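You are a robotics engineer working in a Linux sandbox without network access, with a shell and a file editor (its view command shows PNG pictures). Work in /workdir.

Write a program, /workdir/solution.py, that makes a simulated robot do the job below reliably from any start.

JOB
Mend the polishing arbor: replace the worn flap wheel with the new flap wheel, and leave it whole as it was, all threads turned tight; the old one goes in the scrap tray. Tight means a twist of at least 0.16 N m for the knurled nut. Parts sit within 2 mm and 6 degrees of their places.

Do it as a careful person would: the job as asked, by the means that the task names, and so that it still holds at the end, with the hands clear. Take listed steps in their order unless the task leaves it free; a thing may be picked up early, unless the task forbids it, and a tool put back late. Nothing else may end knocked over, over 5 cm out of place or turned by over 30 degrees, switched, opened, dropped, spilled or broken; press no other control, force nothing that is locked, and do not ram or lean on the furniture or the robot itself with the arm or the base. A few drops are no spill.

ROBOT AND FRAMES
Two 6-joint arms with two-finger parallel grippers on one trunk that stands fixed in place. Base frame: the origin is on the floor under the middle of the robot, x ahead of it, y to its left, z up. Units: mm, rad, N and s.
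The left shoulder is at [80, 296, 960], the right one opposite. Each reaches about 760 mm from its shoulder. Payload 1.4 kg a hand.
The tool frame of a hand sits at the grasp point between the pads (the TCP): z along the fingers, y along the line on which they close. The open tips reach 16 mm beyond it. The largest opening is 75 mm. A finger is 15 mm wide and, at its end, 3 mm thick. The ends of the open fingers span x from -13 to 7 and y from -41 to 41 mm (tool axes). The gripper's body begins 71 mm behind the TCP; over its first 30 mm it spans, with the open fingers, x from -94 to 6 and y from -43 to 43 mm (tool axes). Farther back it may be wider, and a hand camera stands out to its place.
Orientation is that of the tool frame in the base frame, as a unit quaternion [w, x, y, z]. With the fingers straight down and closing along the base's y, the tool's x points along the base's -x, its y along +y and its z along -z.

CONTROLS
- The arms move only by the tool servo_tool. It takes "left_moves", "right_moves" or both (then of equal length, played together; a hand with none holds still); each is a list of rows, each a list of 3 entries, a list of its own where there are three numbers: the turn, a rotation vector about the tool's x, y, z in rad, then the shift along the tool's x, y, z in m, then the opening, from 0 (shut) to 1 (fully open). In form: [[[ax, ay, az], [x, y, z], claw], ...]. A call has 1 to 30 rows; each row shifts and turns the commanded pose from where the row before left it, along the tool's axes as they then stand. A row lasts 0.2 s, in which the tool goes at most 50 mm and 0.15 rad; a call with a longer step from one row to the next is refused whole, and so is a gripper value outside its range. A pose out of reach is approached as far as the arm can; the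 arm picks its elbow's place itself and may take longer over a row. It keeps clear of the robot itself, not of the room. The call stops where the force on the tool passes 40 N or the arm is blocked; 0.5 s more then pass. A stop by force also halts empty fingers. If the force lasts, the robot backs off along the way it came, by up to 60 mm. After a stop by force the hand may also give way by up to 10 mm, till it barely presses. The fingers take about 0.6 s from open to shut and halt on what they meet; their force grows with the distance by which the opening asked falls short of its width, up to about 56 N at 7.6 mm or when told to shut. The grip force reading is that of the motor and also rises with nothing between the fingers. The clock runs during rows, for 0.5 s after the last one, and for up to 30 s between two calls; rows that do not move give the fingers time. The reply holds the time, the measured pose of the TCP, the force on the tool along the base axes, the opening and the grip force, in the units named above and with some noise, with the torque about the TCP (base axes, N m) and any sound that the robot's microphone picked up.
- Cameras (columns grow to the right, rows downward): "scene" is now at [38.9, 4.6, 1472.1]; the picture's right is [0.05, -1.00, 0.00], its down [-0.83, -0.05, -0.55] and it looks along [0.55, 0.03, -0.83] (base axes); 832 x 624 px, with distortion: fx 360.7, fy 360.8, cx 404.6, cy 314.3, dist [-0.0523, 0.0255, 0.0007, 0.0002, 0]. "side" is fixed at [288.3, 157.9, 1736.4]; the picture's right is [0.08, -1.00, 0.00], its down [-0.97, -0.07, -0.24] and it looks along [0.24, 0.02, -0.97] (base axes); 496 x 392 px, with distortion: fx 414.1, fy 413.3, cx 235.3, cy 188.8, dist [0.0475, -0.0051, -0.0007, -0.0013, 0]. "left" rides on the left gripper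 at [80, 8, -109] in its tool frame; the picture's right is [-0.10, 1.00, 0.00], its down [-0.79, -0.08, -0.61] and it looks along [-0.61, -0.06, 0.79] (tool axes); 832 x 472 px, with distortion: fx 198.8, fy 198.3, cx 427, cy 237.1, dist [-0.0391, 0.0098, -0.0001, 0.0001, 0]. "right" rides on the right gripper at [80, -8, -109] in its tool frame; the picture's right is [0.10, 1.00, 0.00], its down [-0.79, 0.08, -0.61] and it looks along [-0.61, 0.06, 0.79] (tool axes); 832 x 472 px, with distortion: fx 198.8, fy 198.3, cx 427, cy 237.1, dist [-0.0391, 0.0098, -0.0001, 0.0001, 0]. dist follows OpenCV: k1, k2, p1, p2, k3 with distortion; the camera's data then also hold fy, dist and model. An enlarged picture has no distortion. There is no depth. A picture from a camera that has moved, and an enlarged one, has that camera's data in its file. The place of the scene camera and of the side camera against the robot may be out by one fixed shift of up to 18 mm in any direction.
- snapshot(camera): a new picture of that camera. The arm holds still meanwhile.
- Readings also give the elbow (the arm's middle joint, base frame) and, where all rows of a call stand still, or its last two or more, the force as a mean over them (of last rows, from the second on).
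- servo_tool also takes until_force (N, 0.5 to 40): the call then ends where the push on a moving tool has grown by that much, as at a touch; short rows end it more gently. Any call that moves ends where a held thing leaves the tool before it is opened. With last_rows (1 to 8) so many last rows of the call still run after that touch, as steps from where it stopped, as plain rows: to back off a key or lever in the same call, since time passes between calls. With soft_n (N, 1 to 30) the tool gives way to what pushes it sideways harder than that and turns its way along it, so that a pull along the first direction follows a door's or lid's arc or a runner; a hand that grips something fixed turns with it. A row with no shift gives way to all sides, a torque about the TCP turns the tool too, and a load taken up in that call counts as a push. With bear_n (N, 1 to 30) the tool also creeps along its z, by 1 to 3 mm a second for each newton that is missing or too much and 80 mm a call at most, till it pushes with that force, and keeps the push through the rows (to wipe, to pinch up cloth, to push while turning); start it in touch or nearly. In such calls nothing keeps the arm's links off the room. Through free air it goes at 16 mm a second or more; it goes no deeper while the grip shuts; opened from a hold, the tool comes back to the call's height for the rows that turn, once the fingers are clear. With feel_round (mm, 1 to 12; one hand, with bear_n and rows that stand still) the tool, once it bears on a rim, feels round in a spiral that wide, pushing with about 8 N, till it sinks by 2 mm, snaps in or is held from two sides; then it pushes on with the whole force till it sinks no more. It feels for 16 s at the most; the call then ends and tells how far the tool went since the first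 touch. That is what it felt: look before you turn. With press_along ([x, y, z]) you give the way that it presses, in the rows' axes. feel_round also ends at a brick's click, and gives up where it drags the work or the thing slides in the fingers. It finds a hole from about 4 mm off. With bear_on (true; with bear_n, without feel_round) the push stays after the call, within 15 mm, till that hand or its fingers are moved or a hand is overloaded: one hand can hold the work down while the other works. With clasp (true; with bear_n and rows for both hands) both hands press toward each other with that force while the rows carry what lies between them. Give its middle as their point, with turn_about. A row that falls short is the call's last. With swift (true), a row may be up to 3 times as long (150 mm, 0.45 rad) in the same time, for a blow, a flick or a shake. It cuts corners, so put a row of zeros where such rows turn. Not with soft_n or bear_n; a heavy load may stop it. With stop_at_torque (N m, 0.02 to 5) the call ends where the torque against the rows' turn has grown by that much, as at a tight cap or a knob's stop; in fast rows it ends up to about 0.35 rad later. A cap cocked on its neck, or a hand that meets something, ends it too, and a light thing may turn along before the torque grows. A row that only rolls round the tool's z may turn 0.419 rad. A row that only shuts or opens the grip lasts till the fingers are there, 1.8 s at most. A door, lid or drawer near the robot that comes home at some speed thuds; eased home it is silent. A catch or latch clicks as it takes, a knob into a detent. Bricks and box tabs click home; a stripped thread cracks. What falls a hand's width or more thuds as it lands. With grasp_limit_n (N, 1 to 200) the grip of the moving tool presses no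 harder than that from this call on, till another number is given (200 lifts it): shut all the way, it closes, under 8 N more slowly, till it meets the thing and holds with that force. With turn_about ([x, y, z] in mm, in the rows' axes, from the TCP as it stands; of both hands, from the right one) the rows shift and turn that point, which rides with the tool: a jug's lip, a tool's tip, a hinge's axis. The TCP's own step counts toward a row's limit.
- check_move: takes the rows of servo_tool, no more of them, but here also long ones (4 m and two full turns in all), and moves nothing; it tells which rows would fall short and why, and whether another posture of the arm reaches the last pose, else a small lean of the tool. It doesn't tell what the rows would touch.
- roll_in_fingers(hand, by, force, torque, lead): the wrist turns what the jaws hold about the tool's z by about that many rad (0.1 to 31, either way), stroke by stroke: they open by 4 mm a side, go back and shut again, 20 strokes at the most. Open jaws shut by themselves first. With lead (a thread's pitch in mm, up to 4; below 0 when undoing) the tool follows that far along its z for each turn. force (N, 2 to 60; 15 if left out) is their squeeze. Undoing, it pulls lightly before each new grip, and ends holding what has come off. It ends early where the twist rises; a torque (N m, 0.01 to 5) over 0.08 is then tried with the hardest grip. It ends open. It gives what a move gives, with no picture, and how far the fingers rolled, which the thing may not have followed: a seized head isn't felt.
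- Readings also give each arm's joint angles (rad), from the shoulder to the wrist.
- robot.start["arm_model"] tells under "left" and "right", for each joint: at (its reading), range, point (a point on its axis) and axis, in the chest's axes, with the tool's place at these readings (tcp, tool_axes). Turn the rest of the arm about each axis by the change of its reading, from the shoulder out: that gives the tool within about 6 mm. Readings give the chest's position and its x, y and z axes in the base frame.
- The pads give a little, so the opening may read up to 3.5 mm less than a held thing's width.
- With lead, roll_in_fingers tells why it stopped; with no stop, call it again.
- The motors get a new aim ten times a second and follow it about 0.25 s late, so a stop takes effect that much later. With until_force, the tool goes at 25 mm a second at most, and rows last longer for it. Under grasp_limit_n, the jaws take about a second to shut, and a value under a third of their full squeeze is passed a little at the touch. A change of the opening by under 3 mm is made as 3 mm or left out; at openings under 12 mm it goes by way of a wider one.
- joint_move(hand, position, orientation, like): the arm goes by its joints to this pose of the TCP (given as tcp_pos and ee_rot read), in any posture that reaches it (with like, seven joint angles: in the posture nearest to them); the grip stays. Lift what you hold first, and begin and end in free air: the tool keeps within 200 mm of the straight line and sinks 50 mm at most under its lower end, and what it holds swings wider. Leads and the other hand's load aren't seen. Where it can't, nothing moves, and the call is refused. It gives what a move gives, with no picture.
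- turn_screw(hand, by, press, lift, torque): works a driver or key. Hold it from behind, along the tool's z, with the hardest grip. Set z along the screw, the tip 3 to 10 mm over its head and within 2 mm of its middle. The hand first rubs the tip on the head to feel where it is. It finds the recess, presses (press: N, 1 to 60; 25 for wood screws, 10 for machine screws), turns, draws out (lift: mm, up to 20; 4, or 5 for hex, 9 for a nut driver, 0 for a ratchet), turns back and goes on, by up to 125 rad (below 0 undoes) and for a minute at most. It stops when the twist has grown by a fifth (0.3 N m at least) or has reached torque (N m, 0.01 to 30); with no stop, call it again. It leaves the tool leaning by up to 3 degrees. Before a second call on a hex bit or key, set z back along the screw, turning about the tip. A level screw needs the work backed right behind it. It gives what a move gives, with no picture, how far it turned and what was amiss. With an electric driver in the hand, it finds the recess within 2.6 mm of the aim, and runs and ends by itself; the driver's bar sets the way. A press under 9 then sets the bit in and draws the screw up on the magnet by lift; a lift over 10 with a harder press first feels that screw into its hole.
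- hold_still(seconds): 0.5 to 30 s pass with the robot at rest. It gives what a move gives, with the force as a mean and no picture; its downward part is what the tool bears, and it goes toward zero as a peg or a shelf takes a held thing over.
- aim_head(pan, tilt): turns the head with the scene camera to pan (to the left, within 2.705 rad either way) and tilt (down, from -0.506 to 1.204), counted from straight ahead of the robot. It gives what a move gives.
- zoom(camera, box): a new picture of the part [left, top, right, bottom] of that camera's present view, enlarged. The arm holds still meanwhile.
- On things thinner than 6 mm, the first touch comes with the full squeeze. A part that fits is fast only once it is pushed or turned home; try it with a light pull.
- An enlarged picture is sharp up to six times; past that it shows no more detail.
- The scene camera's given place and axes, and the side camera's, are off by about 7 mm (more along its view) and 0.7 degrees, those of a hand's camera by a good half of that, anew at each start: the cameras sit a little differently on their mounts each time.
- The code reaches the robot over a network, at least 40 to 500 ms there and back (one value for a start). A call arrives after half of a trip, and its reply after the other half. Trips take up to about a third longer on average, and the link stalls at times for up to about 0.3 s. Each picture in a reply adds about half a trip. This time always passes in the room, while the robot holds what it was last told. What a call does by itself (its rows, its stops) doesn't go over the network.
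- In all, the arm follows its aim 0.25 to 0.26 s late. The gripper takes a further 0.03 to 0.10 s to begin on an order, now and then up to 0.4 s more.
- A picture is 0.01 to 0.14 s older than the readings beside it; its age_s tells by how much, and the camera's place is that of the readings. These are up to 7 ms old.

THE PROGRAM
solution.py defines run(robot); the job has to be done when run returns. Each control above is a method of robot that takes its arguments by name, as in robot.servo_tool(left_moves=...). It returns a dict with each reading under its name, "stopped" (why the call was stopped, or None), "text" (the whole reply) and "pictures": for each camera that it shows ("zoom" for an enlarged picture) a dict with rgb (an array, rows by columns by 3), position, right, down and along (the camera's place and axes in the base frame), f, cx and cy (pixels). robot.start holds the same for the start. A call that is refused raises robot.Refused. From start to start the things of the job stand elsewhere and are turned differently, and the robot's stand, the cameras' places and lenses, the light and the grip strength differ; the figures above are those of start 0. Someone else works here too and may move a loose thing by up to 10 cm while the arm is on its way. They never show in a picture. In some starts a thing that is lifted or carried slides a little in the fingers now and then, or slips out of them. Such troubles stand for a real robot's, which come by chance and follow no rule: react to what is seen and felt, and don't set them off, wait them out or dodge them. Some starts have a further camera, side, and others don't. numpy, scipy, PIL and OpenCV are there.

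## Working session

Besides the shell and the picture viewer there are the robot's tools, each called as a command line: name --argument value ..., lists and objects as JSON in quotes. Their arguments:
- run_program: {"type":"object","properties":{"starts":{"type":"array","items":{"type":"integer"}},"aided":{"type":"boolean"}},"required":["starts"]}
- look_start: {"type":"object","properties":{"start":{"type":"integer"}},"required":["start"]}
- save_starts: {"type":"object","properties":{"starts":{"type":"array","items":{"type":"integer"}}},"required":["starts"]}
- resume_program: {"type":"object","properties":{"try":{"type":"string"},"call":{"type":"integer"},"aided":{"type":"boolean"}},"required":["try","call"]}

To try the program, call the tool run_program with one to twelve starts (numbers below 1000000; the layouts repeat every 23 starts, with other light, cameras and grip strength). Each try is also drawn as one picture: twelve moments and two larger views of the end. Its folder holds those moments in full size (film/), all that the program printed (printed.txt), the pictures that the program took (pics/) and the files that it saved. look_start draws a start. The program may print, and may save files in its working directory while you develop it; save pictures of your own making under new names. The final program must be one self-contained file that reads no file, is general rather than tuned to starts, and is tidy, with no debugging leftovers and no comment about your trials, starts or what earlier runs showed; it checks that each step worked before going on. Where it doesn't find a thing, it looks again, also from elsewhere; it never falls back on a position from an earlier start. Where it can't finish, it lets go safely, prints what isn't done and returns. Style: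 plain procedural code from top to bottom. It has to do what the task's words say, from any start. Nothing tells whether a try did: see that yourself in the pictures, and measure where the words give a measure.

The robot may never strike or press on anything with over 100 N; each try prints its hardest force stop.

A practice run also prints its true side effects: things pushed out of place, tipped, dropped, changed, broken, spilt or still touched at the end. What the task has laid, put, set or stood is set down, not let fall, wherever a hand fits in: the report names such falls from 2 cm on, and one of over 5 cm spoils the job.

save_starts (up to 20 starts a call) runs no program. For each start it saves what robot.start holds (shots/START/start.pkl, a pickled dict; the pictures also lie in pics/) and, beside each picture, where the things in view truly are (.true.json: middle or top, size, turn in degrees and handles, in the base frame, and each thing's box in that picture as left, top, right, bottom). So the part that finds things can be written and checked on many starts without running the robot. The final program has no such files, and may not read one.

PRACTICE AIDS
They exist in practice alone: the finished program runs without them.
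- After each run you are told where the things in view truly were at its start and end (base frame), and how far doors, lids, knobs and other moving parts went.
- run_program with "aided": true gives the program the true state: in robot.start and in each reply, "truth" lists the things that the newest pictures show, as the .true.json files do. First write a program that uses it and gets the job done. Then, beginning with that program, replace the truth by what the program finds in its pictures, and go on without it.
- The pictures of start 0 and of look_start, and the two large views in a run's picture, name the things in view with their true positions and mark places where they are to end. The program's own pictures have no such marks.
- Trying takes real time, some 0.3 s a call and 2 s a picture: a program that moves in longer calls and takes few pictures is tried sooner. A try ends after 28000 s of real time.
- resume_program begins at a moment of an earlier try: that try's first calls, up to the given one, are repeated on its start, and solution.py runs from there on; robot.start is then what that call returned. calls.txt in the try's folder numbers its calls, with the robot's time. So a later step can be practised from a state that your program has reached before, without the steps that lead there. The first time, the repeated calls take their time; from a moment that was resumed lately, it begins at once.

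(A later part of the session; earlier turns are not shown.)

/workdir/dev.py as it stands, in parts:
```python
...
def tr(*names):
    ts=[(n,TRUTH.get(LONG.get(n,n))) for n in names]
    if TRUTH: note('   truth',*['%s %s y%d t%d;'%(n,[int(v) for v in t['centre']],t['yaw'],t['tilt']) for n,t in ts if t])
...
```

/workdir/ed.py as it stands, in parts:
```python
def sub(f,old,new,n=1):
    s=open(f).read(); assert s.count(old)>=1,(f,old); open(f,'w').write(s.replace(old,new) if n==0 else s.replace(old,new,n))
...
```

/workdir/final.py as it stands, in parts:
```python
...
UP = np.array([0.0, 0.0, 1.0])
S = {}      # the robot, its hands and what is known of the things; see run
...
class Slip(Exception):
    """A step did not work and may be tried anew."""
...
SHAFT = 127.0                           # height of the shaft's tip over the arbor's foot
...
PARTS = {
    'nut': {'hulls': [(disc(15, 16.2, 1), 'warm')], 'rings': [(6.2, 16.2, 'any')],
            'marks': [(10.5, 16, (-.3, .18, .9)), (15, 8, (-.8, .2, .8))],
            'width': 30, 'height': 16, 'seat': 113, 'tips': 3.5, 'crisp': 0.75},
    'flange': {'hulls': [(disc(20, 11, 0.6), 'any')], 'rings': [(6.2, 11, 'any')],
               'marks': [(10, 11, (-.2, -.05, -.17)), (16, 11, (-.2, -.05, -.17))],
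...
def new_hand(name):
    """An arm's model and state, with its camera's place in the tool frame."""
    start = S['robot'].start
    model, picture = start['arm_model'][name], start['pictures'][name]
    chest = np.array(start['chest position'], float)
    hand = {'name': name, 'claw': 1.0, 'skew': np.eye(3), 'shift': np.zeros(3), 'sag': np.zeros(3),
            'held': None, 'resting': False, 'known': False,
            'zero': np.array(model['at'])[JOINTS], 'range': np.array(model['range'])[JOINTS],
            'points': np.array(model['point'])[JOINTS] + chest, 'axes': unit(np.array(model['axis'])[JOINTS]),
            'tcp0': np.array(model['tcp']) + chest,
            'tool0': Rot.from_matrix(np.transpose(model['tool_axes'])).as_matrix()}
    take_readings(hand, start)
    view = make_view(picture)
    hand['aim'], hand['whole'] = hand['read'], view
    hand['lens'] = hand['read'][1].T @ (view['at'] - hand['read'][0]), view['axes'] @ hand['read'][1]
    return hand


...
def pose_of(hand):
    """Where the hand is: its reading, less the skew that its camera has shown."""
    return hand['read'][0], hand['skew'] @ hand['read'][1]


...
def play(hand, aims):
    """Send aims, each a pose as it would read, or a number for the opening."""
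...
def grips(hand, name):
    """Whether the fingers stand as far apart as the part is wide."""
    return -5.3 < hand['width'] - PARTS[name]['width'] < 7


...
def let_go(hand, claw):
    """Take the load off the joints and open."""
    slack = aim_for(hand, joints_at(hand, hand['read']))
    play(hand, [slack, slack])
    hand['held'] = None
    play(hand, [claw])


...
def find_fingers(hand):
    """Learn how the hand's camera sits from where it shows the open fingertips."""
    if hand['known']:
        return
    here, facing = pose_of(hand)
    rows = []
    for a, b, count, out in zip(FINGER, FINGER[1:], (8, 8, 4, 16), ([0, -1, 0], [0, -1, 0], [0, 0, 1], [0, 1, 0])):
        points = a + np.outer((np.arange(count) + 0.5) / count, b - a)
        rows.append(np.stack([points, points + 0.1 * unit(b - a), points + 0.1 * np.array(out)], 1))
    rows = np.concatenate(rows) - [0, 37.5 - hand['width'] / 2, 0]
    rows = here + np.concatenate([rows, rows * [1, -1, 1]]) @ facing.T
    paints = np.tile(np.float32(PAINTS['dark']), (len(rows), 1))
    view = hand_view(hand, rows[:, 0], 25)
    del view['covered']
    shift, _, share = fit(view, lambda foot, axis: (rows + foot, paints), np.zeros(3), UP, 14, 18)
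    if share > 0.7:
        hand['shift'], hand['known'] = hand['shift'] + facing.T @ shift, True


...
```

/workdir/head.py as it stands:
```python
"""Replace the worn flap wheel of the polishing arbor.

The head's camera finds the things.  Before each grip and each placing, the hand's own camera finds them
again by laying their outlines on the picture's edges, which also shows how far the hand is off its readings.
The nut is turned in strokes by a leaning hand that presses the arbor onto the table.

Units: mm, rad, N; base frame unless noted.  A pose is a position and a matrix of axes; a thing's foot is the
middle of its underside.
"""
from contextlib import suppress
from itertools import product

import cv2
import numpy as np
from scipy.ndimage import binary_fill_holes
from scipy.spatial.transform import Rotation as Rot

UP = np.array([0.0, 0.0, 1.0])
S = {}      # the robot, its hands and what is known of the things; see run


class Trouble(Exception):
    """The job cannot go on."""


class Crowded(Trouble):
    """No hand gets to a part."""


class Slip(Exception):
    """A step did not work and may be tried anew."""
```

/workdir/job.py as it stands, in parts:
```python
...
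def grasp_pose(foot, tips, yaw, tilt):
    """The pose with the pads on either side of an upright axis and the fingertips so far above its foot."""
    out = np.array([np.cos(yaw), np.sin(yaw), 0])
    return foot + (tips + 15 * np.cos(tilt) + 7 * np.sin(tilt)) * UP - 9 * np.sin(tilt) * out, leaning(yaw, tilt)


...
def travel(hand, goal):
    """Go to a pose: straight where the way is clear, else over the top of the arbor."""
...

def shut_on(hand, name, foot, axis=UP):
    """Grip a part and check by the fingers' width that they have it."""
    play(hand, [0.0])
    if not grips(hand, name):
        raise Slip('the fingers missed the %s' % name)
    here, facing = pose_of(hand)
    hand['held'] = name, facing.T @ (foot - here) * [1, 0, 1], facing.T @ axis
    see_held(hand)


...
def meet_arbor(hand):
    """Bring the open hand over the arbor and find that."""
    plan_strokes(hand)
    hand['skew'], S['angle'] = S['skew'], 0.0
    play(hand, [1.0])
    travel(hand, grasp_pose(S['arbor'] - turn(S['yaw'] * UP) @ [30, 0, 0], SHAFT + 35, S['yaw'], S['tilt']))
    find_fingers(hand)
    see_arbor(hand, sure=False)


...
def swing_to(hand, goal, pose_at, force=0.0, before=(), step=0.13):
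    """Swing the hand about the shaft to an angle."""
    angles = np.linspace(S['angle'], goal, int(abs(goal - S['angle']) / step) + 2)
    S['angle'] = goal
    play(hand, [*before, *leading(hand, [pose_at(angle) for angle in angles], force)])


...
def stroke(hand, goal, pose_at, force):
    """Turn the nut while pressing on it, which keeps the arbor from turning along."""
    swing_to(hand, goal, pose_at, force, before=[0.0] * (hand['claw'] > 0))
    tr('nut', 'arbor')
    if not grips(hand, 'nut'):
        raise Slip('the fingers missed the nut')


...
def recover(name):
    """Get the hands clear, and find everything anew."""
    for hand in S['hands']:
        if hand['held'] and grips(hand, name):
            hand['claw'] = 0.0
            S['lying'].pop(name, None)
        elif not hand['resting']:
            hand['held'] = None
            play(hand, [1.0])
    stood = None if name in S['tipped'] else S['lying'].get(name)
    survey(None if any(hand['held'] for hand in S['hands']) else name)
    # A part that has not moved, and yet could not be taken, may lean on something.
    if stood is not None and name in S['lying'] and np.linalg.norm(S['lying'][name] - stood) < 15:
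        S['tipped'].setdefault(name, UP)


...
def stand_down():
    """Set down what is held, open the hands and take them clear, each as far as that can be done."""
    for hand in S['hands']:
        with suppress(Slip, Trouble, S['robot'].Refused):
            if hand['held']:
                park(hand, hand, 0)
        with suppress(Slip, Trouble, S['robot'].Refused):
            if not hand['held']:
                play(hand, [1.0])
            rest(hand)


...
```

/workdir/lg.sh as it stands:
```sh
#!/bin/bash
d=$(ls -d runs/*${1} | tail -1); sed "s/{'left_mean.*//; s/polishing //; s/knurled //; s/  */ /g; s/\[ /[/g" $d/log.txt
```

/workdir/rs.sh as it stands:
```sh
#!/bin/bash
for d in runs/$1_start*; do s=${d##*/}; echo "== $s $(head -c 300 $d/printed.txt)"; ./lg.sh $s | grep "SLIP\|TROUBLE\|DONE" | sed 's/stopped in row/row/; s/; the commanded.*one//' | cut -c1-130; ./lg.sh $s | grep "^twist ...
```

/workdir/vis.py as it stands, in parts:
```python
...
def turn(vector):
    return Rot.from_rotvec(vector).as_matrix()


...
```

run_program --starts '[226,223,230]'

```text
start 226: the program ran to its end; ended at 987 s after 525 calls; force stops 1, the hardest at 40 N; side effects: none; picture: runs/037_start226/film.png
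truly, at the start (base frame, mm): polishing arbor middle [488.0, 42.0, 804.0], turned -114.0 degrees; new flap wheel middle [460.0, 219.0, 755.0], turned -6.0 degrees; fleece wheel middle [488.0, 42.0, 832.0], turned -114.0 degrees; arbor flange middle [488.0, 42.0, 847.0], turned -114.0 degrees; knurled nut middle [488.0, 42.0, 861.0], turned -114.0 degrees; worn flap wheel middle [488.0, 42.0, 807.0], turned -114.0 degrees; scrap tray top [485.0, -260.0, 744.0], turned -90.0 degrees; scrap tray middle [485.0, -260.0, 757.0], turned -90.0 degrees; small flap wheel middle [505.0, -410.0, 750.0], turned -103.0 degrees; polishing compound bar middle [425.0, 430.0, 750.0], turned -79.0 degrees
truly, at the end (base frame, mm): polishing arbor middle [476.0, 66.0, 804.0], turned -119.0 degrees; new flap wheel middle [476.0, 66.0, 807.0], turned -34.0 degrees; fleece wheel middle [476.0, 66.0, 832.0], turned -133.0 degrees; arbor flange middle [476.0, 66.0, 847.0], turned -20.0 degrees; knurled nut middle [476.0, 66.0, 861.0], turned -14.0 degrees; worn flap wheel middle [493.0, -262.0, 759.0], turned -148.0 degrees; scrap tray top [485.0, -260.0, 744.0], turned -90.0 degrees; polishing compound bar middle [425.0, 430.0, 750.0], turned -79.0 degrees; small flap wheel middle [505.0, -410.0, 750.0], turned -103.0 degrees; scrap tray middle [485.0, -260.0, 757.0], turned -90.0 degrees

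start 223: the program ran to its end; ended at 831 s after 451 calls; force stops 0; side effects: none; picture: runs/037_start223/film.png
truly, at the start (base frame, mm): polishing arbor middle [427.0, 203.0, 804.0], turned -51.0 degrees; new flap wheel middle [357.0, 376.0, 755.0], turned -53.0 degrees; fleece wheel middle [427.0, 203.0, 832.0], turned -51.0 degrees; arbor flange middle [427.0, 203.0, 847.0], turned -51.0 degrees; knurled nut middle [427.0, 203.0, 861.0], turned -51.0 degrees; worn flap wheel middle [427.0, 203.0, 807.0], turned -51.0 degrees; scrap tray top [435.0, -160.0, 744.0], turned -90.0 degrees; scrap tray middle [435.0, -160.0, 757.0], turned -90.0 degrees; polishing compound bar middle [375.0, 530.0, 750.0], turned -79.0 degrees; leaflet middle [656.0, 253.0, 873.0], turned -84.0 degrees; small flap wheel middle [455.0, -310.0, 750.0], turned -103.0 degrees
truly, at the end (base frame, mm): polishing arbor middle [429.0, 203.0, 804.0], turned -50.0 degrees; new flap wheel middle [429.0, 203.0, 807.0], turned -73.0 degrees; fleece wheel middle [429.0, 203.0, 832.0], turned -51.0 degrees; arbor flange middle [429.0, 203.0, 847.0], turned -50.0 degrees; knurled nut middle [429.0, 203.0, 861.0], turned -51.0 degrees; worn flap wheel middle [443.0, -160.0, 759.0], turned -137.0 degrees; scrap tray top [435.0, -160.0, 744.0], turned -90.0 degrees; polishing compound bar middle [375.0, 530.0, 750.0], turned -79.0 degrees; small flap wheel middle [455.0, -310.0, 750.0], turned -103.0 degrees

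start 230: the program ran to its end; ended at 836 s after 434 calls; force stops 0; side effects: none; picture: runs/037_start230/film.png
truly, at the start (base frame, mm): polishing arbor middle [451.0, 165.0, 804.0], turned -92.0 degrees; new flap wheel middle [591.0, 58.0, 755.0], turned 146.0 degrees; fleece wheel middle [451.0, 165.0, 832.0], turned -92.0 degrees; arbor flange middle [451.0, 165.0, 847.0], turned -92.0 degrees; knurled nut middle [451.0, 165.0, 861.0], turned -92.0 degrees; worn flap wheel middle [451.0, 165.0, 807.0], turned -92.0 degrees; scrap tray top [535.0, -110.0, 744.0], turned -90.0 degrees; scrap tray middle [535.0, -110.0, 757.0], turned -90.0 degrees; small flap wheel middle [555.0, -260.0, 750.0], turned -103.0 degrees; polishing compound bar middle [475.0, 580.0, 750.0], turned -79.0 degrees
truly, at the end (base frame, mm): polishing arbor middle [451.0, 166.0, 804.0], turned -93.0 degrees; new flap wheel middle [451.0, 166.0, 807.0], turned 134.0 degrees; fleece wheel middle [452.0, 166.0, 832.0], turned -92.0 degrees; arbor flange middle [452.0, 166.0, 847.0], turned -92.0 degrees; knurled nut middle [451.0, 166.0, 861.0], turned 26.0 degrees; worn flap wheel middle [537.0, -110.0, 759.0], turned -133.0 degrees; scrap tray top [535.0, -110.0, 744.0], turned -90.0 degrees; polishing compound bar middle [475.0, 580.0, 750.0], turned -79.0 degrees
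```

```bash
cd /workdir && cp final.py solution.py; ./rs.sh 037
```

```text
== 037_start223 
SLIP new wheel a thing is not where it was t 387.9
DONE t 827.4
-0.02 0.16 0.2 0.22 0.32 0.32 dragged 0.542
== 037_start226 
SLIP nut the fingers missed the nut t 33.8
SLIP nut row 1 (left hand): the force on the tool passed its limit at 40 N (the readings are from after the stop) t 35.1
DONE t 983.2
0.17 0.21 0.15 0.31 0.25 0.24 dragged 0.618
== 037_start230 
DONE t 831.8
0.03 0.02 0.15 0.22 0.29 0.3 dragged 0.47
```

```bash
cd /workdir && ./lg.sh 037_start226 | awk '/SURVEY/{f=1} f' | head -75 | cut -c1-175 | grep -v "^candidate\|^spot\|^tray"
```

```text
SURVEY [476.34 48.43 740. ] [480. -254. 740. 158.] {'new wheel': array([449. , 223.5, 740. ])} {} ['worn wheel', 'fleece wheel', 'flange', 'nut'] offset [0. 0. 0.] t 6.7
 . 10.7 l [229.3 470.4 1036.9] lag [-0.3 0.2 -0.1] [0. 0.1 0.1] w 75.0 F [0. -1. 0.2] M [0.01 -0.03 0.04] 
 . 15.2 l [446. 65.6 917.5] lag [-3.5 4.1 0.9] [0.4 0.1 0.8] w 75.0 F [-5. 3.8 -1.8] M [0.02 0.01 0.04] 
fingers left [-0.82 3.29 8.45] 0.694
sight [12. -9. 0.] 0.47
 fit#2 [488.34 39.43 740. ] -> [495.61 29.71 738.93] [-1.37 3.07] 0.763
 fit#3 [495.61 29.71 738.93] -> [495.6 29.71 738.96] [-1.37 3.07] 0.754
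arbor [491.3 39.37 736.16] skew [3.07 1.37 0. ]
 fit#4 [491.3 39.37 849.16] -> [491.55 39.14 849.77] [0. -0.] 0.939
nut rise 0.856 off [0.25 -0.23 -0.24] 0.939
 . 19.1 l [487.3 36.8 897. ] lag [-0.1 0.8 2.7] [-0.4 -0.3 -0.4] w 75.0 F [-7.4 6. -2.2] M [-0.02 -0.04 -0.09] 
sight [-3. 3. 0.] 0.467
 fit#5 [488.3 42.37 736.16] -> [491.91 42.52 736.66] [-1.12 -0.68] 0.787
 fit#6 [491.91 42.52 736.66] -> [491.92 42.52 736.66] [-1.12 -0.68] 0.784
arbor [488.79 40.62 736.54] skew [2.39 2.48 -0.04]
 fit#7 [488.79 40.62 850.4 ] -> [488.76 40.64 850.24] [0. 0.] 0.927
nut rise 0.676 off [-0.03 0.01 0.02] 0.927
 . 22.6 l [484.3 44.7 895.4] lag [-1.5 0.4 -6.1] [0.5 1. 0.4] w 75.0 F [2.9 -2.2 0.4] M [0.01 0.04 0.05] 
sight [0. -3. 0.] 0.475
 fit#8 [488.79 37.62 736.54] -> [489.14 37.53 738.71] [1.09 0.96] 0.769
 fit#9 [489.14 37.53 738.71] -> [489.15 37.53 738.71] [1.09 0.96] 0.769
arbor [492.13 40.16 738.73] skew [3.35 1.39 0.01]
 fit#10 [492.13 40.16 852.4 ] -> [492.12 40.14 852.41] [0. -0.] 0.866
nut rise 0.682 off [-0.01 -0.02 -0. ] 0.866
 . 26.2 l [492.4 44. 900.1] lag [-0.9 -1.1 3.2] [0.1 -0.4 0.2] w 75.0 F [0. 0.6 0.2] M [-0.02 -0.01 -0.01] 
sight [-6. 0. 0.] 0.454
 fit#11 [486.13 40.16 738.73] -> [486.98 39.19 736.82] [1.08 -0.97] 0.802
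 fit#12 [486.98 39.19 736.82] -> [486.98 39.19 736.82] [1.08 -0.98] 0.802
arbor [490.07 36.41 736.86] skew [2.38 0.31 0.03]
 fit#13 [490.07 36.41 850.54] -> [489.97 35.24 849.87] [-0. 0.] 0.841
nut rise 0.886 off [-0.1 -1.17 -0.87] 0.841
 . 28.7 l [489. 40.5 869.7] lag [2.2 0.2 8.9] [-0.7 -0.7 -0.2] w 75.0 F [-0.6 0.8 1.3] M [0.02 0.04 -0.05] 
 left [1.16 -0.26 1.1 ] [-0.03 -0.26 0.15] sag [0. 0. 0.]
 . 33.8 l [481.3 37.1 857.3] lag [61.6 -33.2 76.6] [-8.5 -16.5 -0.6] w 38.9 F [-0.2 0.2 20.3] M [0.14 0.04 -0.25] 
SLIP nut the fingers missed the nut t 33.8
 . 35.1 l [445.2 57.3 799.8] lag [25.5 -13. 19.1] [-2.3 -6.6 -0.6] w 75.0 F [2.1 -2.3 0.9] M [-0.04 -0.09 0. ] stopped in row 1 (left hand): the force on the tool passed its l
SLIP nut stopped in row 1 (left hand): the force on the tool passed its limit at 40 N (the readings are from after the stop); the commanded pose is now the measured one t 35.1
 . 36.0 l [445. 57.2 799.8] lag [-0.2 -0.1 0. ] [0. 0. 0.] w 75.0 F [1.6 -1.5 0.9] M [-0.02 -0.07 0.01] {'stops so far': '1, the hardest at 40 N'}
 . 37.8 l [422. 68.8 948.4] lag [-2.2 0.9 -12.3] [0.5 1.8 -0.1] w 74.8 F [-1.9 2.8 -4.2] M [-0.12 -0.01 -0.06] {'stops so far': '1, the hardest at 40 N'}
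 . 40.7 l [232.1 469.8 1041.3] lag [1.5 -1.5 1.4] [0.4 0.7 0.2] w 74.8 F [-2.9 -4.3 -4.1] M [0.08 -0.05 0.1 ] {'stops so far': '1, the hardest at 40 N'}
 . 41.5 l [231.8 470.2 1041.6] lag [-0.3 0.4 0.3] [0.1 0. -0.1] w 74.8 F [0.4 -0.3 0.4] M [0.01 0.01 -0.07] {'stops so far': '1, the hardest at 40 N'}
 fit#14 [464. 72. 740.] -> [466.78 71.7 736.86] [-0. 0.] 0.548
 fit#15 [452. 32. 740.] -> [430.29 35.88 761.78] [-0. -0.] 0.125
 fit#16 [648. -128. 740.] -> [643.12 -117.76 754.53] [-0. 0.] 0.241
 fit#17 [440. 108. 740.] -> [428.97 97.14 767.45] [-0. 0.] 0.099
 fit#18 [464. 76. 740.] -> [467.08 71.68 736.05] [-0. 0.] 0.671
 fit#19 [448. 224. 740.] -> [449.95 224.1 738.31] [-0. 0.] 0.965
 fit#20 [568. 84. 740.] -> [567.51 85.2 740.64] [0. -0.] 0.075
 fit#21 [480. 248. 740.] -> [461. 233.61 750.11] [0. 0.] 0.0
 fit#22 [492. 220. 740.] -> [486.29 217.07 735.94] [0. 0.] 0.044
 fit#23 [548. 108. 740.] -> [534.3 104.89 754.74] [-0. 0.] 0.04
 fit#24 [511.5 -299. 740. ] -> [526.39 -312.2 726.26] [-0. -0.] 0.14
```

```bash
cd /workdir && for d in runs/03[1-7]_start*; do s=${d##*/}; [ -f $d/log.txt ] && ./lg.sh $s | grep "^fingers" | awk -v s=$s '$NF<0.85{print s,$0}'; done; for d in runs/03[1-7]_start*; do s=${d##*/}; [ -f $d/log.txt ] && ./lg.sh $s | grep "^fingers"; done | tr -d '[]' | awk '{n++; for(i=3;i<=5;i++){s[i]+=$i;q[i]+=$i*$i}} END{print n; for(i=3;i<=5;i++)print s[i]/n, sqrt(q[i]/n-(s[i]/n)^2)}'; ls runs/037_start226/pics | grep png | head -12
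```

```text
031_start200 fingers left [-4.94 -0.58 4.41] 0.694
031_start200 fingers left [-4.69 -0.38 3.96] 0.792
031_start201 fingers right [0.67 -0.69 1.73] 0.75
031_start203 fingers left [-4.73 -0.35 9.32] 0.75
031_start204 fingers left [-1.01 5.86 -0.1 ] 0.778
031_start205 fingers right [3.62 0.7 -2.89] 0.653
031_start207 fingers left [-0.56 -0.9 4.82] 0.806
031_start207 fingers right [-1.33 0.3 0.81] 0.667
031_start209 fingers left [0.86 -0.67 3.32] 0.694
031_start209 fingers left [0.79 -0.7 3.23] 0.736
031_start210 fingers right [-0.61 -0.93 6.21] 0.819
031_start211 fingers left [1.04 1.43 6.72] 0.458
031_start211 fingers left [2.5 1.6 -0.34] 0.694
031_start211 fingers left [2.48 1.6 -0.28] 0.694
031_start211 fingers left [2.47 1.6 -0.17] 0.597
031_start211 fingers left [2.37 1.57 -0.04] 0.583
031_start211 fingers right [-4.39 3.01 8.1 ] 0.708
032_start211 fingers left [2.66 1.63 -1.21] 0.583
032_start211 fingers left [2.42 1.58 -0.18] 0.653
032_start211 fingers left [2.37 1.58 0.05] 0.625
032_start211 fingers left [2.3 1.57 0.06] 0.625
032_start211 fingers left [2.24 1.59 0.16] 0.611
032_start211 fingers right [-4.87 2.83 9.24] 0.778
032_start212 fingers left [0.54 -0.49 0.96] 0.694
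032_start212 fingers left [0.73 -0.48 0.65] 0.736
032_start218 fingers right [-0.29 -0.81 -1.54] 0.792
032_start221 fingers right [-4.47 5.6 7.69] 0.847
033_start301 fingers right [5.4 -0.49 -3.04] 0.583
033_start302 fingers left [-6.87 0.34 3.61] 0.75
033_start302 fingers right [3.46 -1.68 1.66] 0.806
033_start303 fingers left [-12.22 -1.91 10.57] 0.694
033_start303 fingers left [-12.41 -1.91 10.84] 0.75
033_start304 fingers right [-0.35 -1.12 0.51] 0.792
033_start306 fingers right [0.87 -2.47 0.39] 0.792
033_start309 fingers right [3.19 3.27 -4.53] 0.708
033_start311 fingers left [-0.62 1.22 -3.17] 0.667
033_start311 fingers left [-0.71 1.19 -2.99] 0.681
033_start311 fingers left [-0.52 1.23 -3.31] 0.681
033_start311 fingers left [-0.61 1.24 -3. ] 0.708
034_start301 fingers right [5.41 -0.5 -2.94] 0.625
034_start302 fingers left [-6.85 0.33 3.53] 0.806
034_start303 fingers left [-12.25 -1.92 10.71] 0.681
034_start303 fingers left [-12.27 -1.83 10.26] 0.792
034_start306 fingers right [0.66 -2.33 1.06] 0.708
034_start307 fingers left [5.34 2.33 1.14] 0.833
034_start309 fingers right [3.78 3.19 -7.57] 0.722
034_start311 fingers left [-0.64 1.23 -3.13] 0.667
034_start311 fingers left [-0.56 1.22 -3.21] 0.708
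035_start302 fingers left [-6.85 0.33 3.54] 0.792
037_start226 fingers left [-0.82 3.29 8.45] 0.694
037_start230 fingers right [-6. 0.39 3.28] 0.806
122
-0.827213 3.94628
-0.042623 2.1434
1.94959 4.16366
000_left.png
000_right.png
000_scene.png
000_side.png
007_scene.png
008_zoom.png
009_zoom.png
010_zoom.png
014_zoom.png
015_zoom.png
016_zoom.png
018_zoom.png
```

```bash
cd /workdir && python3 - <<'E'
import cv2,glob,numpy as np
ims=[]
for r in ['037_start226','031_start211','034_start301','034_start311']:
    L=open('runs/%s/calls.txt'%r).read().split('\n')
    fs=sorted(glob.glob('runs/%s/pics/*zoom.png'%r))
    ims.append(cv2.resize(cv2.imread(fs[3]),(624,354))); print(r,fs[3])
cv2.imwrite('v/a.png',np.vstack([np.hstack(ims[:2]),np.hstack(ims[2:])]))
E
```

```text
037_start226 runs/037_start226/pics/014_zoom.png
031_start211 runs/031_start211/pics/014_zoom.png
034_start301 runs/034_start301/pics/014_zoom.png
034_start311 runs/034_start311/pics/015_zoom.png
```

View /workdir/v/a.png

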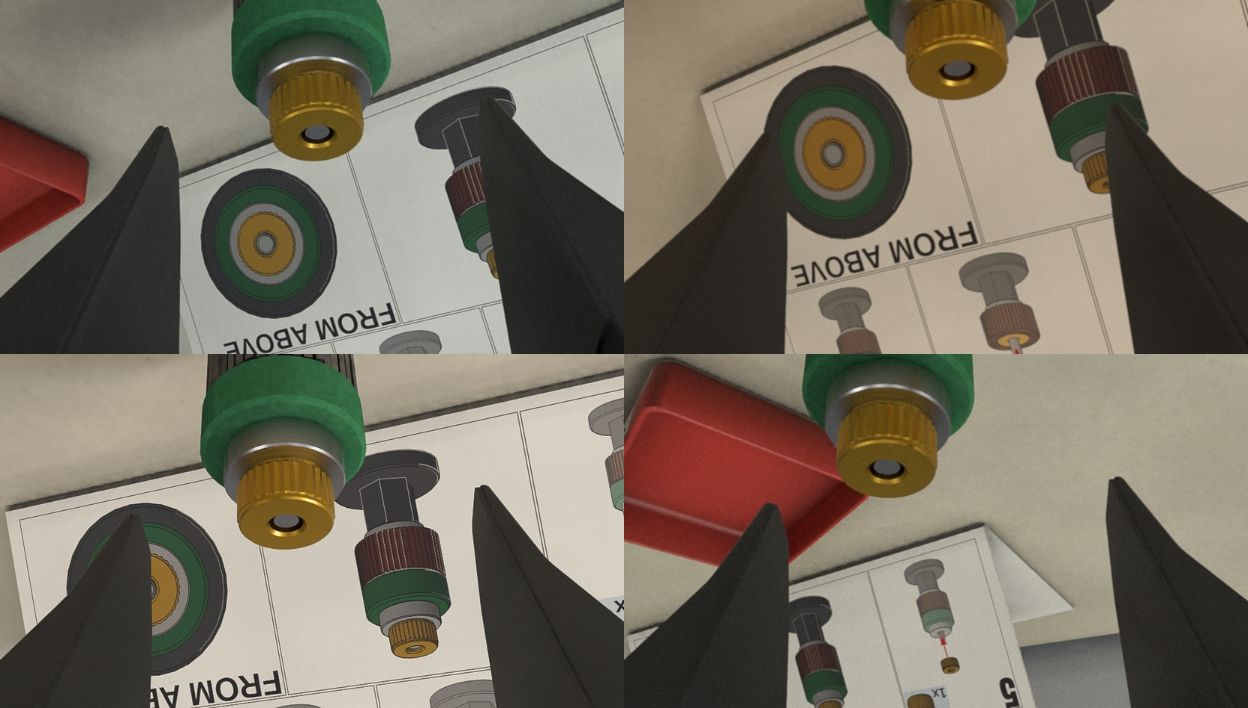

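```bash
cd /workdir && mkdir -p bak37 && cp head.py vis.py models.py arm.py eyes.py scene.py job.py final.py bak37/ && python3 - <<'E'
from ed import *
sub('arm.py',"'known': False,","'known': 0.5,")
sub('eyes.py','''    """Learn how the hand's camera sits from where it shows the open fingertips."""
    if hand['known']:
        return
''','''    """Learn how the hand's camera sits from its best picture of the open fingertips; False while that is poor."""
    if hand['known'] > 0.85:
        return True
''')
sub('eyes.py','''    if share > 0.7:
        hand['shift'], hand['known'] = hand['shift'] + facing.T @ shift, True
''','''    if share > hand['known']:
        hand['shift'], hand['known'] = hand['shift'] + facing.T @ shift, share
    return hand['known'] > 0.7
''')
sub('job.py','''    travel(hand, grasp_pose(S['arbor'] - turn(S['yaw'] * UP) @ [30, 0, 0], SHAFT + 35, S['yaw'], S['tilt']))
    find_fingers(hand)
''','''    for yaw in S['yaw'] + np.array([0, 0.4, -0.4, 0]):
        travel(hand, grasp_pose(S['arbor'] - turn(yaw * UP) @ [30, 0, 0], SHAFT + 35, yaw, S['tilt']))
        if find_fingers(hand):
            break
''')
sub('job.py','''def shut_on(hand, name, foot, axis=UP):
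    """Grip a part and check by the fingers' width that they have it."""
    play(hand, [0.0])
    if not grips(hand, name):
        raise Slip('the fingers missed the %s' % name)
''','''def shut(hand, name):
    """Shut the fingers and check by their width that they have a part."""
    play(hand, [0.0])
    if not grips(hand, name):
        if name in S['on'] and hand['width'] > PARTS[name]['width']:
            # They have met the wider part below, so they reach lower than their picture showed.
            hand['shift'] = hand['shift'] - 2 * UP @ pose_of(hand)[1]
        raise Slip('the fingers missed the %s' % name)


def shut_on(hand, name, foot, axis=UP):
    """Grip a part in order to carry it."""
    shut(hand, name)
''')
sub('job.py','''    swing_to(hand, goal, pose_at, force, before=[0.0] * (hand['claw'] > 0))
    tr('nut', 'arbor')
    if not grips(hand, 'nut'):
        raise Slip('the fingers missed the nut')
''','''    if hand['claw'] > 0:
        shut(hand, 'nut')
    swing_to(hand, goal, pose_at, force)
    tr('nut', 'arbor')
    if not grips(hand, 'nut'):
        raise Slip('the fingers have lost the nut')
''')
sub('job.py','''            hand['held'] = None
            play(hand, [1.0])
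''','''            hand['held'] = None
            let_go(hand, 1.0)
''')
sub('job.py','''            if not hand['held']:
                play(hand, [1.0])
''','''            if not hand['held']:
                let_go(hand, 1.0)
''')
E
./build.sh job.py; grep -n "raise Slip\|raise Trouble" job.py arm.py | cut -c1-110; sed -n '/^def stand_down/,/^def run/p' job.py
```

```text
job.py:266:    raise Trouble('not found: ' + ', '.join(missing))
job.py:307:        raise Slip('a thing is not where it was')
job.py:360:        raise Slip('the fingers missed the %s' % name)
job.py:393:    raise Slip('the %s does not lie as it seemed' % name)
job.py:412:            raise Slip('the %s does not lie as it seemed' % name)
job.py:416:        raise Slip('the %s does not lie as it seemed' % name)
job.py:432:            raise Slip('the %s does not come to stand' % name)
job.py:460:    raise Trouble('there is no place for the %s' % name)
job.py:501:    raise Slip('the tray is not where it was')
job.py:513:    raise Trouble('the arbor is out of reach')
job.py:546:        raise Slip('the %s does not lift' % name)
job.py:575:    raise Slip('the %s does not go onto the shaft' % name)
job.py:600:        raise Slip('the %s sticks on the shaft' % name)
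job.py:650:        raise Slip('the fingers have lost the nut')
job.py:674:    raise Trouble('the nut does not come undone')
job.py:702:                    raise Trouble('the nut does not get tight')
job.py:706:    raise Trouble('the nut does not run down its thread')
job.py:762:    raise Trouble('the tray is out of reach')
job.py:811:    raise Trouble('the %s does not get to the %s' % (name, goal))
arm.py:115:            raise Slip(reply['stopped'])
arm.py:117:            raise Slip('the %s has left the fingers' % hand['held'][0])
arm.py:139:        raise Slip('a pose is out of reach')
arm.py:198:        raise Slip('the hand does not get to its place')
def stand_down():
    """Set down what is held, open the hands and take them clear, each as far as that can be done."""
    for hand in S['hands']:
        with suppress(Slip, Trouble, S['robot'].Refused):
            if hand['held']:
                park(hand, hand, 0)
        with suppress(Slip, Trouble, S['robot'].Refused):
            if not hand['held']:
                let_go(hand, 1.0)
            rest(hand)


def run(robot):
```

run_program --starts '[226,234,235,236,237,238,239,240,241,242,243,244]'

```text
start 226: the program ran to its end; ended at 941 s after 515 calls; force stops 0; side effects: none; picture: runs/038_start226/film.png
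truly, at the start (base frame, mm): polishing arbor middle [488.0, 42.0, 804.0], turned -114.0 degrees; new flap wheel middle [460.0, 219.0, 755.0], turned -6.0 degrees; fleece wheel middle [488.0, 42.0, 832.0], turned -114.0 degrees; arbor flange middle [488.0, 42.0, 847.0], turned -114.0 degrees; knurled nut middle [488.0, 42.0, 861.0], turned -114.0 degrees; worn flap wheel middle [488.0, 42.0, 807.0], turned -114.0 degrees; scrap tray top [485.0, -260.0, 744.0], turned -90.0 degrees; scrap tray middle [485.0, -260.0, 757.0], turned -90.0 degrees; small flap wheel middle [505.0, -410.0, 750.0], turned -103.0 degrees; polishing compound bar middle [425.0, 430.0, 750.0], turned -79.0 degrees
truly, at the end (base frame, mm): polishing arbor middle [488.0, 43.0, 804.0], turned -115.0 degrees; new flap wheel middle [488.0, 42.0, 807.0], turned -27.0 degrees; fleece wheel middle [488.0, 42.0, 832.0], turned -115.0 degrees; arbor flange middle [488.0, 42.0, 847.0], turned -115.0 degrees; knurled nut middle [488.0, 43.0, 861.0], turned 111.0 degrees; worn flap wheel middle [491.0, -260.0, 759.0], turned -140.0 degrees; scrap tray top [485.0, -260.0, 744.0], turned -90.0 degrees; polishing compound bar middle [425.0, 430.0, 750.0], turned -79.0 degrees; small flap wheel middle [505.0, -410.0, 750.0], turned -103.0 degrees; scrap tray middle [485.0, -260.0, 757.0], turned -90.0 degrees

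start 234: the program ran to its end; ended at 861 s after 495 calls; force stops 0; side effects: none; picture: runs/038_start234/film.png
truly, at the start (base frame, mm): polishing arbor middle [482.0, 94.0, 804.0], turned -124.0 degrees; new flap wheel middle [358.0, 45.0, 755.0], turned -12.0 degrees; fleece wheel middle [482.0, 94.0, 832.0], turned -124.0 degrees; arbor flange middle [482.0, 94.0, 847.0], turned -124.0 degrees; knurled nut middle [482.0, 94.0, 861.0], turned -124.0 degrees; worn flap wheel middle [482.0, 94.0, 807.0], turned -124.0 degrees; scrap tray top [435.0, -310.0, 744.0], turned -90.0 degrees; polishing compound bar middle [375.0, 380.0, 750.0], turned -79.0 degrees; scrap tray middle [435.0, -310.0, 757.0], turned -90.0 degrees; leaflet middle [663.0, 68.0, 873.0], turned -94.0 degrees
truly, at the end (base frame, mm): polishing arbor middle [483.0, 93.0, 804.0], turned -123.0 degrees; new flap wheel middle [483.0, 93.0, 807.0], turned 10.0 degrees; fleece wheel middle [483.0, 93.0, 832.0], turned -123.0 degrees; arbor flange middle [483.0, 93.0, 847.0], turned -123.0 degrees; knurled nut middle [483.0, 93.0, 861.0], turned -13.0 degrees; worn flap wheel middle [440.0, -306.0, 759.0], turned 163.0 degrees; scrap tray top [435.0, -310.0, 744.0], turned -90.0 degrees; polishing compound bar middle [375.0, 380.0, 750.0], turned -79.0 degrees; small flap wheel middle [455.0, -460.0, 750.0], turned -103.0 degrees; scrap tray middle [435.0, -310.0, 757.0], turned -90.0 degrees

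start 235: the program ran to its end; ended at 908 s after 461 calls; force stops 0; side effects: none; picture: runs/038_start235/film.png
truly, at the start (base frame, mm): polishing arbor middle [366.0, 136.0, 804.0], turned -34.0 degrees; new flap wheel middle [470.0, -4.0, 755.0], turned -124.0 degrees; fleece wheel middle [366.0, 136.0, 832.0], turned -34.0 degrees; arbor flange middle [366.0, 136.0, 847.0], turned -34.0 degrees; knurled nut middle [366.0, 136.0, 861.0], turned -34.0 degrees; worn flap wheel middle [366.0, 136.0, 807.0], turned -34.0 degrees; scrap tray top [385.0, -260.0, 744.0], turned -90.0 degrees; polishing compound bar middle [325.0, 430.0, 750.0], turned -79.0 degrees; scrap tray middle [385.0, -260.0, 757.0], turned -90.0 degrees
truly, at the end (base frame, mm): polishing arbor middle [366.0, 136.0, 804.0], turned -34.0 degrees; new flap wheel middle [367.0, 136.0, 807.0], turned -116.0 degrees; fleece wheel middle [367.0, 136.0, 832.0], turned -34.0 degrees; arbor flange middle [367.0, 136.0, 847.0], turned -34.0 degrees; knurled nut middle [366.0, 136.0, 861.0], turned 91.0 degrees; worn flap wheel middle [390.0, -254.0, 759.0], turned 166.0 degrees; scrap tray top [385.0, -260.0, 744.0], turned -90.0 degrees; polishing compound bar middle [325.0, 430.0, 750.0], turned -79.0 degrees; small flap wheel middle [405.0, -410.0, 750.0], turned -103.0 degrees; scrap tray middle [385.0, -260.0, 757.0], turned -90.0 degrees

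start 236: the program ran to its end; ended at 999 s after 597 calls; force stops 0; side effects: none; picture: runs/038_start236/film.png
truly, at the start (base frame, mm): polishing arbor middle [516.0, 34.0, 804.0], turned -77.0 degrees; new flap wheel middle [471.0, 253.0, 755.0], turned 8.0 degrees; fleece wheel middle [516.0, 34.0, 832.0], turned -77.0 degrees; arbor flange middle [516.0, 34.0, 847.0], turned -77.0 degrees; knurled nut middle [516.0, 34.0, 861.0], turned -77.0 degrees; worn flap wheel middle [516.0, 34.0, 807.0], turned -77.0 degrees; scrap tray top [485.0, -310.0, 744.0], turned -90.0 degrees; polishing compound bar middle [425.0, 380.0, 750.0], turned -79.0 degrees; scrap tray middle [485.0, -310.0, 757.0], turned -90.0 degrees
truly, at the end (base frame, mm): polishing arbor middle [517.0, 34.0, 804.0], turned -76.0 degrees; new flap wheel middle [517.0, 33.0, 807.0], turned -18.0 degrees; fleece wheel middle [517.0, 33.0, 832.0], turned -78.0 degrees; arbor flange middle [517.0, 33.0, 847.0], turned -78.0 degrees; knurled nut middle [517.0, 34.0, 861.0], turned 63.0 degrees; worn flap wheel middle [500.0, -304.0, 759.0], turned -139.0 degrees; scrap tray top [485.0, -310.0, 744.0], turned -90.0 degrees; polishing compound bar middle [425.0, 380.0, 750.0], turned -79.0 degrees; small flap wheel middle [505.0, -460.0, 750.0], turned -103.0 degrees; scrap tray middle [485.0, -310.0, 757.0], turned -90.0 degrees

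start 237: the program ran to its end; ended at 917 s after 496 calls; force stops 0; side effects: none; picture: runs/038_start237/film.png
truly, at the start (base frame, mm): polishing arbor middle [482.0, 87.0, 804.0], turned -116.0 degrees; new flap wheel middle [555.0, 340.0, 755.0], turned -3.0 degrees; fleece wheel middle [482.0, 87.0, 832.0], turned -116.0 degrees; arbor flange middle [482.0, 87.0, 847.0], turned -116.0 degrees; knurled nut middle [482.0, 87.0, 861.0], turned -116.0 degrees; worn flap wheel middle [482.0, 87.0, 807.0], turned -116.0 degrees; scrap tray top [485.0, -160.0, 744.0], turned -90.0 degrees; scrap tray middle [485.0, -160.0, 757.0], turned -90.0 degrees; polishing compound bar middle [425.0, 530.0, 750.0], turned -79.0 degrees; small flap wheel middle [505.0, -310.0, 750.0], turned -103.0 degrees
truly, at the end (base frame, mm): polishing arbor middle [482.0, 88.0, 804.0], turned -117.0 degrees; new flap wheel middle [483.0, 88.0, 807.0], turned -37.0 degrees; fleece wheel middle [482.0, 88.0, 832.0], turned -117.0 degrees; arbor flange middle [482.0, 88.0, 847.0], turned -117.0 degrees; knurled nut middle [482.0, 88.0, 861.0], turned -8.0 degrees; worn flap wheel middle [498.0, -159.0, 759.0], turned -145.0 degrees; scrap tray top [485.0, -160.0, 744.0], turned -90.0 degrees; polishing compound bar middle [425.0, 530.0, 750.0], turned -79.0 degrees; small flap wheel middle [505.0, -310.0, 750.0], turned -103.0 degrees

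start 238: the program ran to its end; ended at 1040 s after 570 calls; force stops 0; side effects: none; picture: runs/038_start238/film.png
truly, at the start (base frame, mm): polishing arbor middle [502.0, 41.0, 804.0], turned -125.0 degrees; new flap wheel middle [524.0, 262.0, 755.0], turned -166.0 degrees; fleece wheel middle [502.0, 41.0, 832.0], turned -125.0 degrees; arbor flange middle [502.0, 41.0, 847.0], turned -125.0 degrees; knurled nut middle [502.0, 41.0, 861.0], turned -125.0 degrees; worn flap wheel middle [502.0, 41.0, 807.0], turned -125.0 degrees; scrap tray top [535.0, -210.0, 744.0], turned -90.0 degrees; scrap tray middle [535.0, -210.0, 757.0], turned -90.0 degrees
truly, at the end (base frame, mm): polishing arbor middle [502.0, 41.0, 804.0], turned -125.0 degrees; new flap wheel middle [503.0, 41.0, 807.0], turned 168.0 degrees; fleece wheel middle [503.0, 41.0, 832.0], turned -125.0 degrees; arbor flange middle [503.0, 41.0, 847.0], turned -125.0 degrees; knurled nut middle [502.0, 41.0, 861.0], turned -135.0 degrees; worn flap wheel middle [536.0, -213.0, 759.0], turned -146.0 degrees; scrap tray top [535.0, -210.0, 744.0], turned -90.0 degrees; polishing compound bar middle [475.0, 480.0, 750.0], turned -79.0 degrees

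start 239: the program ran to its end; ended at 993 s after 509 calls; force stops 0; side effects: none; picture: runs/038_start239/film.png
truly, at the start (base frame, mm): polishing arbor middle [524.0, 196.0, 804.0], turned -78.0 degrees; new flap wheel middle [663.0, 216.0, 755.0], turned -91.0 degrees; fleece wheel middle [524.0, 196.0, 832.0], turned -78.0 degrees; arbor flange middle [524.0, 196.0, 847.0], turned -78.0 degrees; knurled nut middle [524.0, 196.0, 861.0], turned -78.0 degrees; worn flap wheel middle [524.0, 196.0, 807.0], turned -78.0 degrees; scrap tray top [585.0, -160.0, 744.0], turned -90.0 degrees; polishing compound bar middle [525.0, 530.0, 750.0], turned -79.0 degrees; scrap tray middle [585.0, -160.0, 757.0], turned -90.0 degrees
truly, at the end (base frame, mm): polishing arbor middle [525.0, 197.0, 804.0], turned -79.0 degrees; new flap wheel middle [525.0, 197.0, 807.0], turned -115.0 degrees; fleece wheel middle [525.0, 197.0, 832.0], turned -80.0 degrees; arbor flange middle [525.0, 197.0, 847.0], turned -79.0 degrees; knurled nut middle [525.0, 197.0, 861.0], turned 28.0 degrees; worn flap wheel middle [596.0, -159.0, 759.0], turned -104.0 degrees; scrap tray top [585.0, -160.0, 744.0], turned -90.0 degrees; polishing compound bar middle [525.0, 530.0, 750.0], turned -79.0 degrees

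start 240: the program ran to its end; ended at 879 s after 464 calls; force stops 0; side effects: none; picture: runs/038_start240/film.png
truly, at the start (base frame, mm): polishing arbor middle [462.0, 48.0, 804.0], turned 172.0 degrees; new flap wheel middle [598.0, 79.0, 755.0], turned 179.0 degrees; fleece wheel middle [462.0, 48.0, 832.0], turned 172.0 degrees; arbor flange middle [462.0, 48.0, 847.0], turned 172.0 degrees; knurled nut middle [462.0, 48.0, 861.0], turned 172.0 degrees; worn flap wheel middle [462.0, 48.0, 807.0], turned 172.0 degrees; scrap tray top [300.0, -244.0, 744.0], turned -135.0 degrees; scrap tray middle [300.0, -244.0, 757.0], turned -135.0 degrees; small flap wheel middle [209.0, -364.0, 750.0], turned -148.0 degrees; leaflet middle [685.0, -178.0, 873.0], turned -131.0 degrees
truly, at the end (base frame, mm): polishing arbor middle [463.0, 49.0, 804.0], turned 170.0 degrees; new flap wheel middle [463.0, 49.0, 807.0], turned 168.0 degrees; fleece wheel middle [463.0, 48.0, 832.0], turned 168.0 degrees; arbor flange middle [463.0, 48.0, 847.0], turned 169.0 degrees; knurled nut middle [463.0, 49.0, 861.0], turned -59.0 degrees; worn flap wheel middle [302.0, -249.0, 759.0], turned 62.0 degrees; scrap tray top [301.0, -244.0, 744.0], turned -135.0 degrees; small flap wheel middle [209.0, -364.0, 750.0], turned -148.0 degrees; scrap tray middle [301.0, -244.0, 757.0], turned -135.0 degrees

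start 241: the program ran to its end; ended at 866 s after 484 calls; force stops 0; side effects: none; picture: runs/038_start241/film.png
truly, at the start (base frame, mm): polishing arbor middle [392.0, 124.0, 804.0], turned -127.0 degrees; new flap wheel middle [429.0, 236.0, 755.0], turned 165.0 degrees; fleece wheel middle [392.0, 124.0, 832.0], turned -127.0 degrees; arbor flange middle [392.0, 124.0, 847.0], turned -127.0 degrees; knurled nut middle [392.0, 124.0, 861.0], turned -127.0 degrees; worn flap wheel middle [392.0, 124.0, 807.0], turned -127.0 degrees; scrap tray top [435.0, -260.0, 744.0], turned -90.0 degrees; scrap tray middle [435.0, -260.0, 757.0], turned -90.0 degrees; polishing compound bar middle [375.0, 430.0, 750.0], turned -79.0 degrees
truly, at the end (base frame, mm): polishing arbor middle [391.0, 127.0, 804.0], turned -127.0 degrees; new flap wheel middle [391.0, 126.0, 807.0], turned 138.0 degrees; fleece wheel middle [391.0, 126.0, 832.0], turned -127.0 degrees; arbor flange middle [391.0, 126.0, 847.0], turned -128.0 degrees; knurled nut middle [391.0, 127.0, 861.0], turned -11.0 degrees; worn flap wheel middle [444.0, -265.0, 759.0], turned 119.0 degrees; scrap tray top [435.0, -260.0, 744.0], turned -90.0 degrees; polishing compound bar middle [375.0, 430.0, 750.0], turned -79.0 degrees; small flap wheel middle [455.0, -410.0, 750.0], turned -103.0 degrees; scrap tray middle [435.0, -260.0, 757.0], turned -90.0 degrees

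start 242: the program ran to its end; ended at 903 s after 516 calls; force stops 0; side effects: none; picture: runs/038_start242/film.png
truly, at the start (base frame, mm): polishing arbor middle [396.0, 162.0, 804.0], turned -10.0 degrees; new flap wheel middle [346.0, 277.0, 755.0], turned -52.0 degrees; fleece wheel middle [396.0, 162.0, 832.0], turned -10.0 degrees; arbor flange middle [396.0, 162.0, 847.0], turned -10.0 degrees; knurled nut middle [396.0, 162.0, 861.0], turned -10.0 degrees; worn flap wheel middle [396.0, 162.0, 807.0], turned -10.0 degrees; scrap tray top [512.0, -10.0, 744.0], turned -59.0 degrees; polishing compound bar middle [375.0, 430.0, 750.0], turned -79.0 degrees; scrap tray middle [512.0, -10.0, 757.0], turned -59.0 degrees
truly, at the end (base frame, mm): polishing arbor middle [395.0, 162.0, 804.0], turned -9.0 degrees; new flap wheel middle [395.0, 162.0, 807.0], turned -79.0 degrees; fleece wheel middle [395.0, 162.0, 832.0], turned -10.0 degrees; arbor flange middle [395.0, 162.0, 847.0], turned -10.0 degrees; knurled nut middle [395.0, 162.0, 861.0], turned -132.0 degrees; worn flap wheel middle [518.0, -11.0, 759.0], turned 5.0 degrees; scrap tray top [512.0, -10.0, 744.0], turned -59.0 degrees; polishing compound bar middle [375.0, 430.0, 750.0], turned -79.0 degrees; small flap wheel middle [455.0, -410.0, 750.0], turned -103.0 degrees

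start 243: the program ran to its end; ended at 1023 s after 503 calls; force stops 0; side effects: none; picture: runs/038_start243/film.png
truly, at the start (base frame, mm): polishing arbor middle [447.0, 213.0, 804.0], turned -68.0 degrees; new flap wheel middle [618.0, 301.0, 755.0], turned -27.0 degrees; fleece wheel middle [447.0, 213.0, 832.0], turned -68.0 degrees; arbor flange middle [447.0, 213.0, 847.0], turned -68.0 degrees; knurled nut middle [447.0, 213.0, 861.0], turned -68.0 degrees; worn flap wheel middle [447.0, 213.0, 807.0], turned -68.0 degrees; scrap tray top [535.0, -210.0, 744.0], turned -90.0 degrees; polishing compound bar middle [475.0, 480.0, 750.0], turned -79.0 degrees; scrap tray middle [535.0, -210.0, 757.0], turned -90.0 degrees
truly, at the end (base frame, mm): polishing arbor middle [447.0, 212.0, 804.0], turned -68.0 degrees; new flap wheel middle [448.0, 212.0, 807.0], turned -48.0 degrees; fleece wheel middle [448.0, 212.0, 832.0], turned -69.0 degrees; arbor flange middle [448.0, 212.0, 847.0], turned -68.0 degrees; knurled nut middle [447.0, 212.0, 861.0], turned 47.0 degrees; worn flap wheel middle [549.0, -212.0, 759.0], turned -100.0 degrees; scrap tray top [535.0, -210.0, 744.0], turned -90.0 degrees; polishing compound bar middle [475.0, 480.0, 750.0], turned -79.0 degrees; small flap wheel middle [555.0, -360.0, 750.0], turned -103.0 degrees

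start 244: the program ran to its end; ended at 848 s after 485 calls; force stops 0; side effects: none; picture: runs/038_start244/film.png
truly, at the start (base frame, mm): polishing arbor middle [372.0, 151.0, 804.0], turned -73.0 degrees; new flap wheel middle [556.0, 475.0, 755.0], turned -12.0 degrees; fleece wheel middle [372.0, 151.0, 832.0], turned -73.0 degrees; arbor flange middle [372.0, 151.0, 847.0], turned -73.0 degrees; knurled nut middle [372.0, 151.0, 861.0], turned -73.0 degrees; worn flap wheel middle [372.0, 151.0, 807.0], turned -73.0 degrees; scrap tray top [435.0, -160.0, 744.0], turned -90.0 degrees; scrap tray middle [435.0, -160.0, 757.0], turned -90.0 degrees; polishing compound bar middle [375.0, 530.0, 750.0], turned -79.0 degrees; small flap wheel middle [455.0, -310.0, 750.0], turned -103.0 degrees
truly, at the end (base frame, mm): polishing arbor middle [373.0, 151.0, 804.0], turned -75.0 degrees; new flap wheel middle [373.0, 151.0, 807.0], turned -59.0 degrees; fleece wheel middle [373.0, 151.0, 832.0], turned -76.0 degrees; arbor flange middle [373.0, 151.0, 847.0], turned -75.0 degrees; knurled nut middle [373.0, 151.0, 861.0], turned 157.0 degrees; worn flap wheel middle [442.0, -159.0, 759.0], turned -125.0 degrees; scrap tray top [435.0, -160.0, 744.0], turned -90.0 degrees; polishing compound bar middle [375.0, 530.0, 750.0], turned -79.0 degrees; small flap wheel middle [455.0, -310.0, 750.0], turned -103.0 degrees
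```

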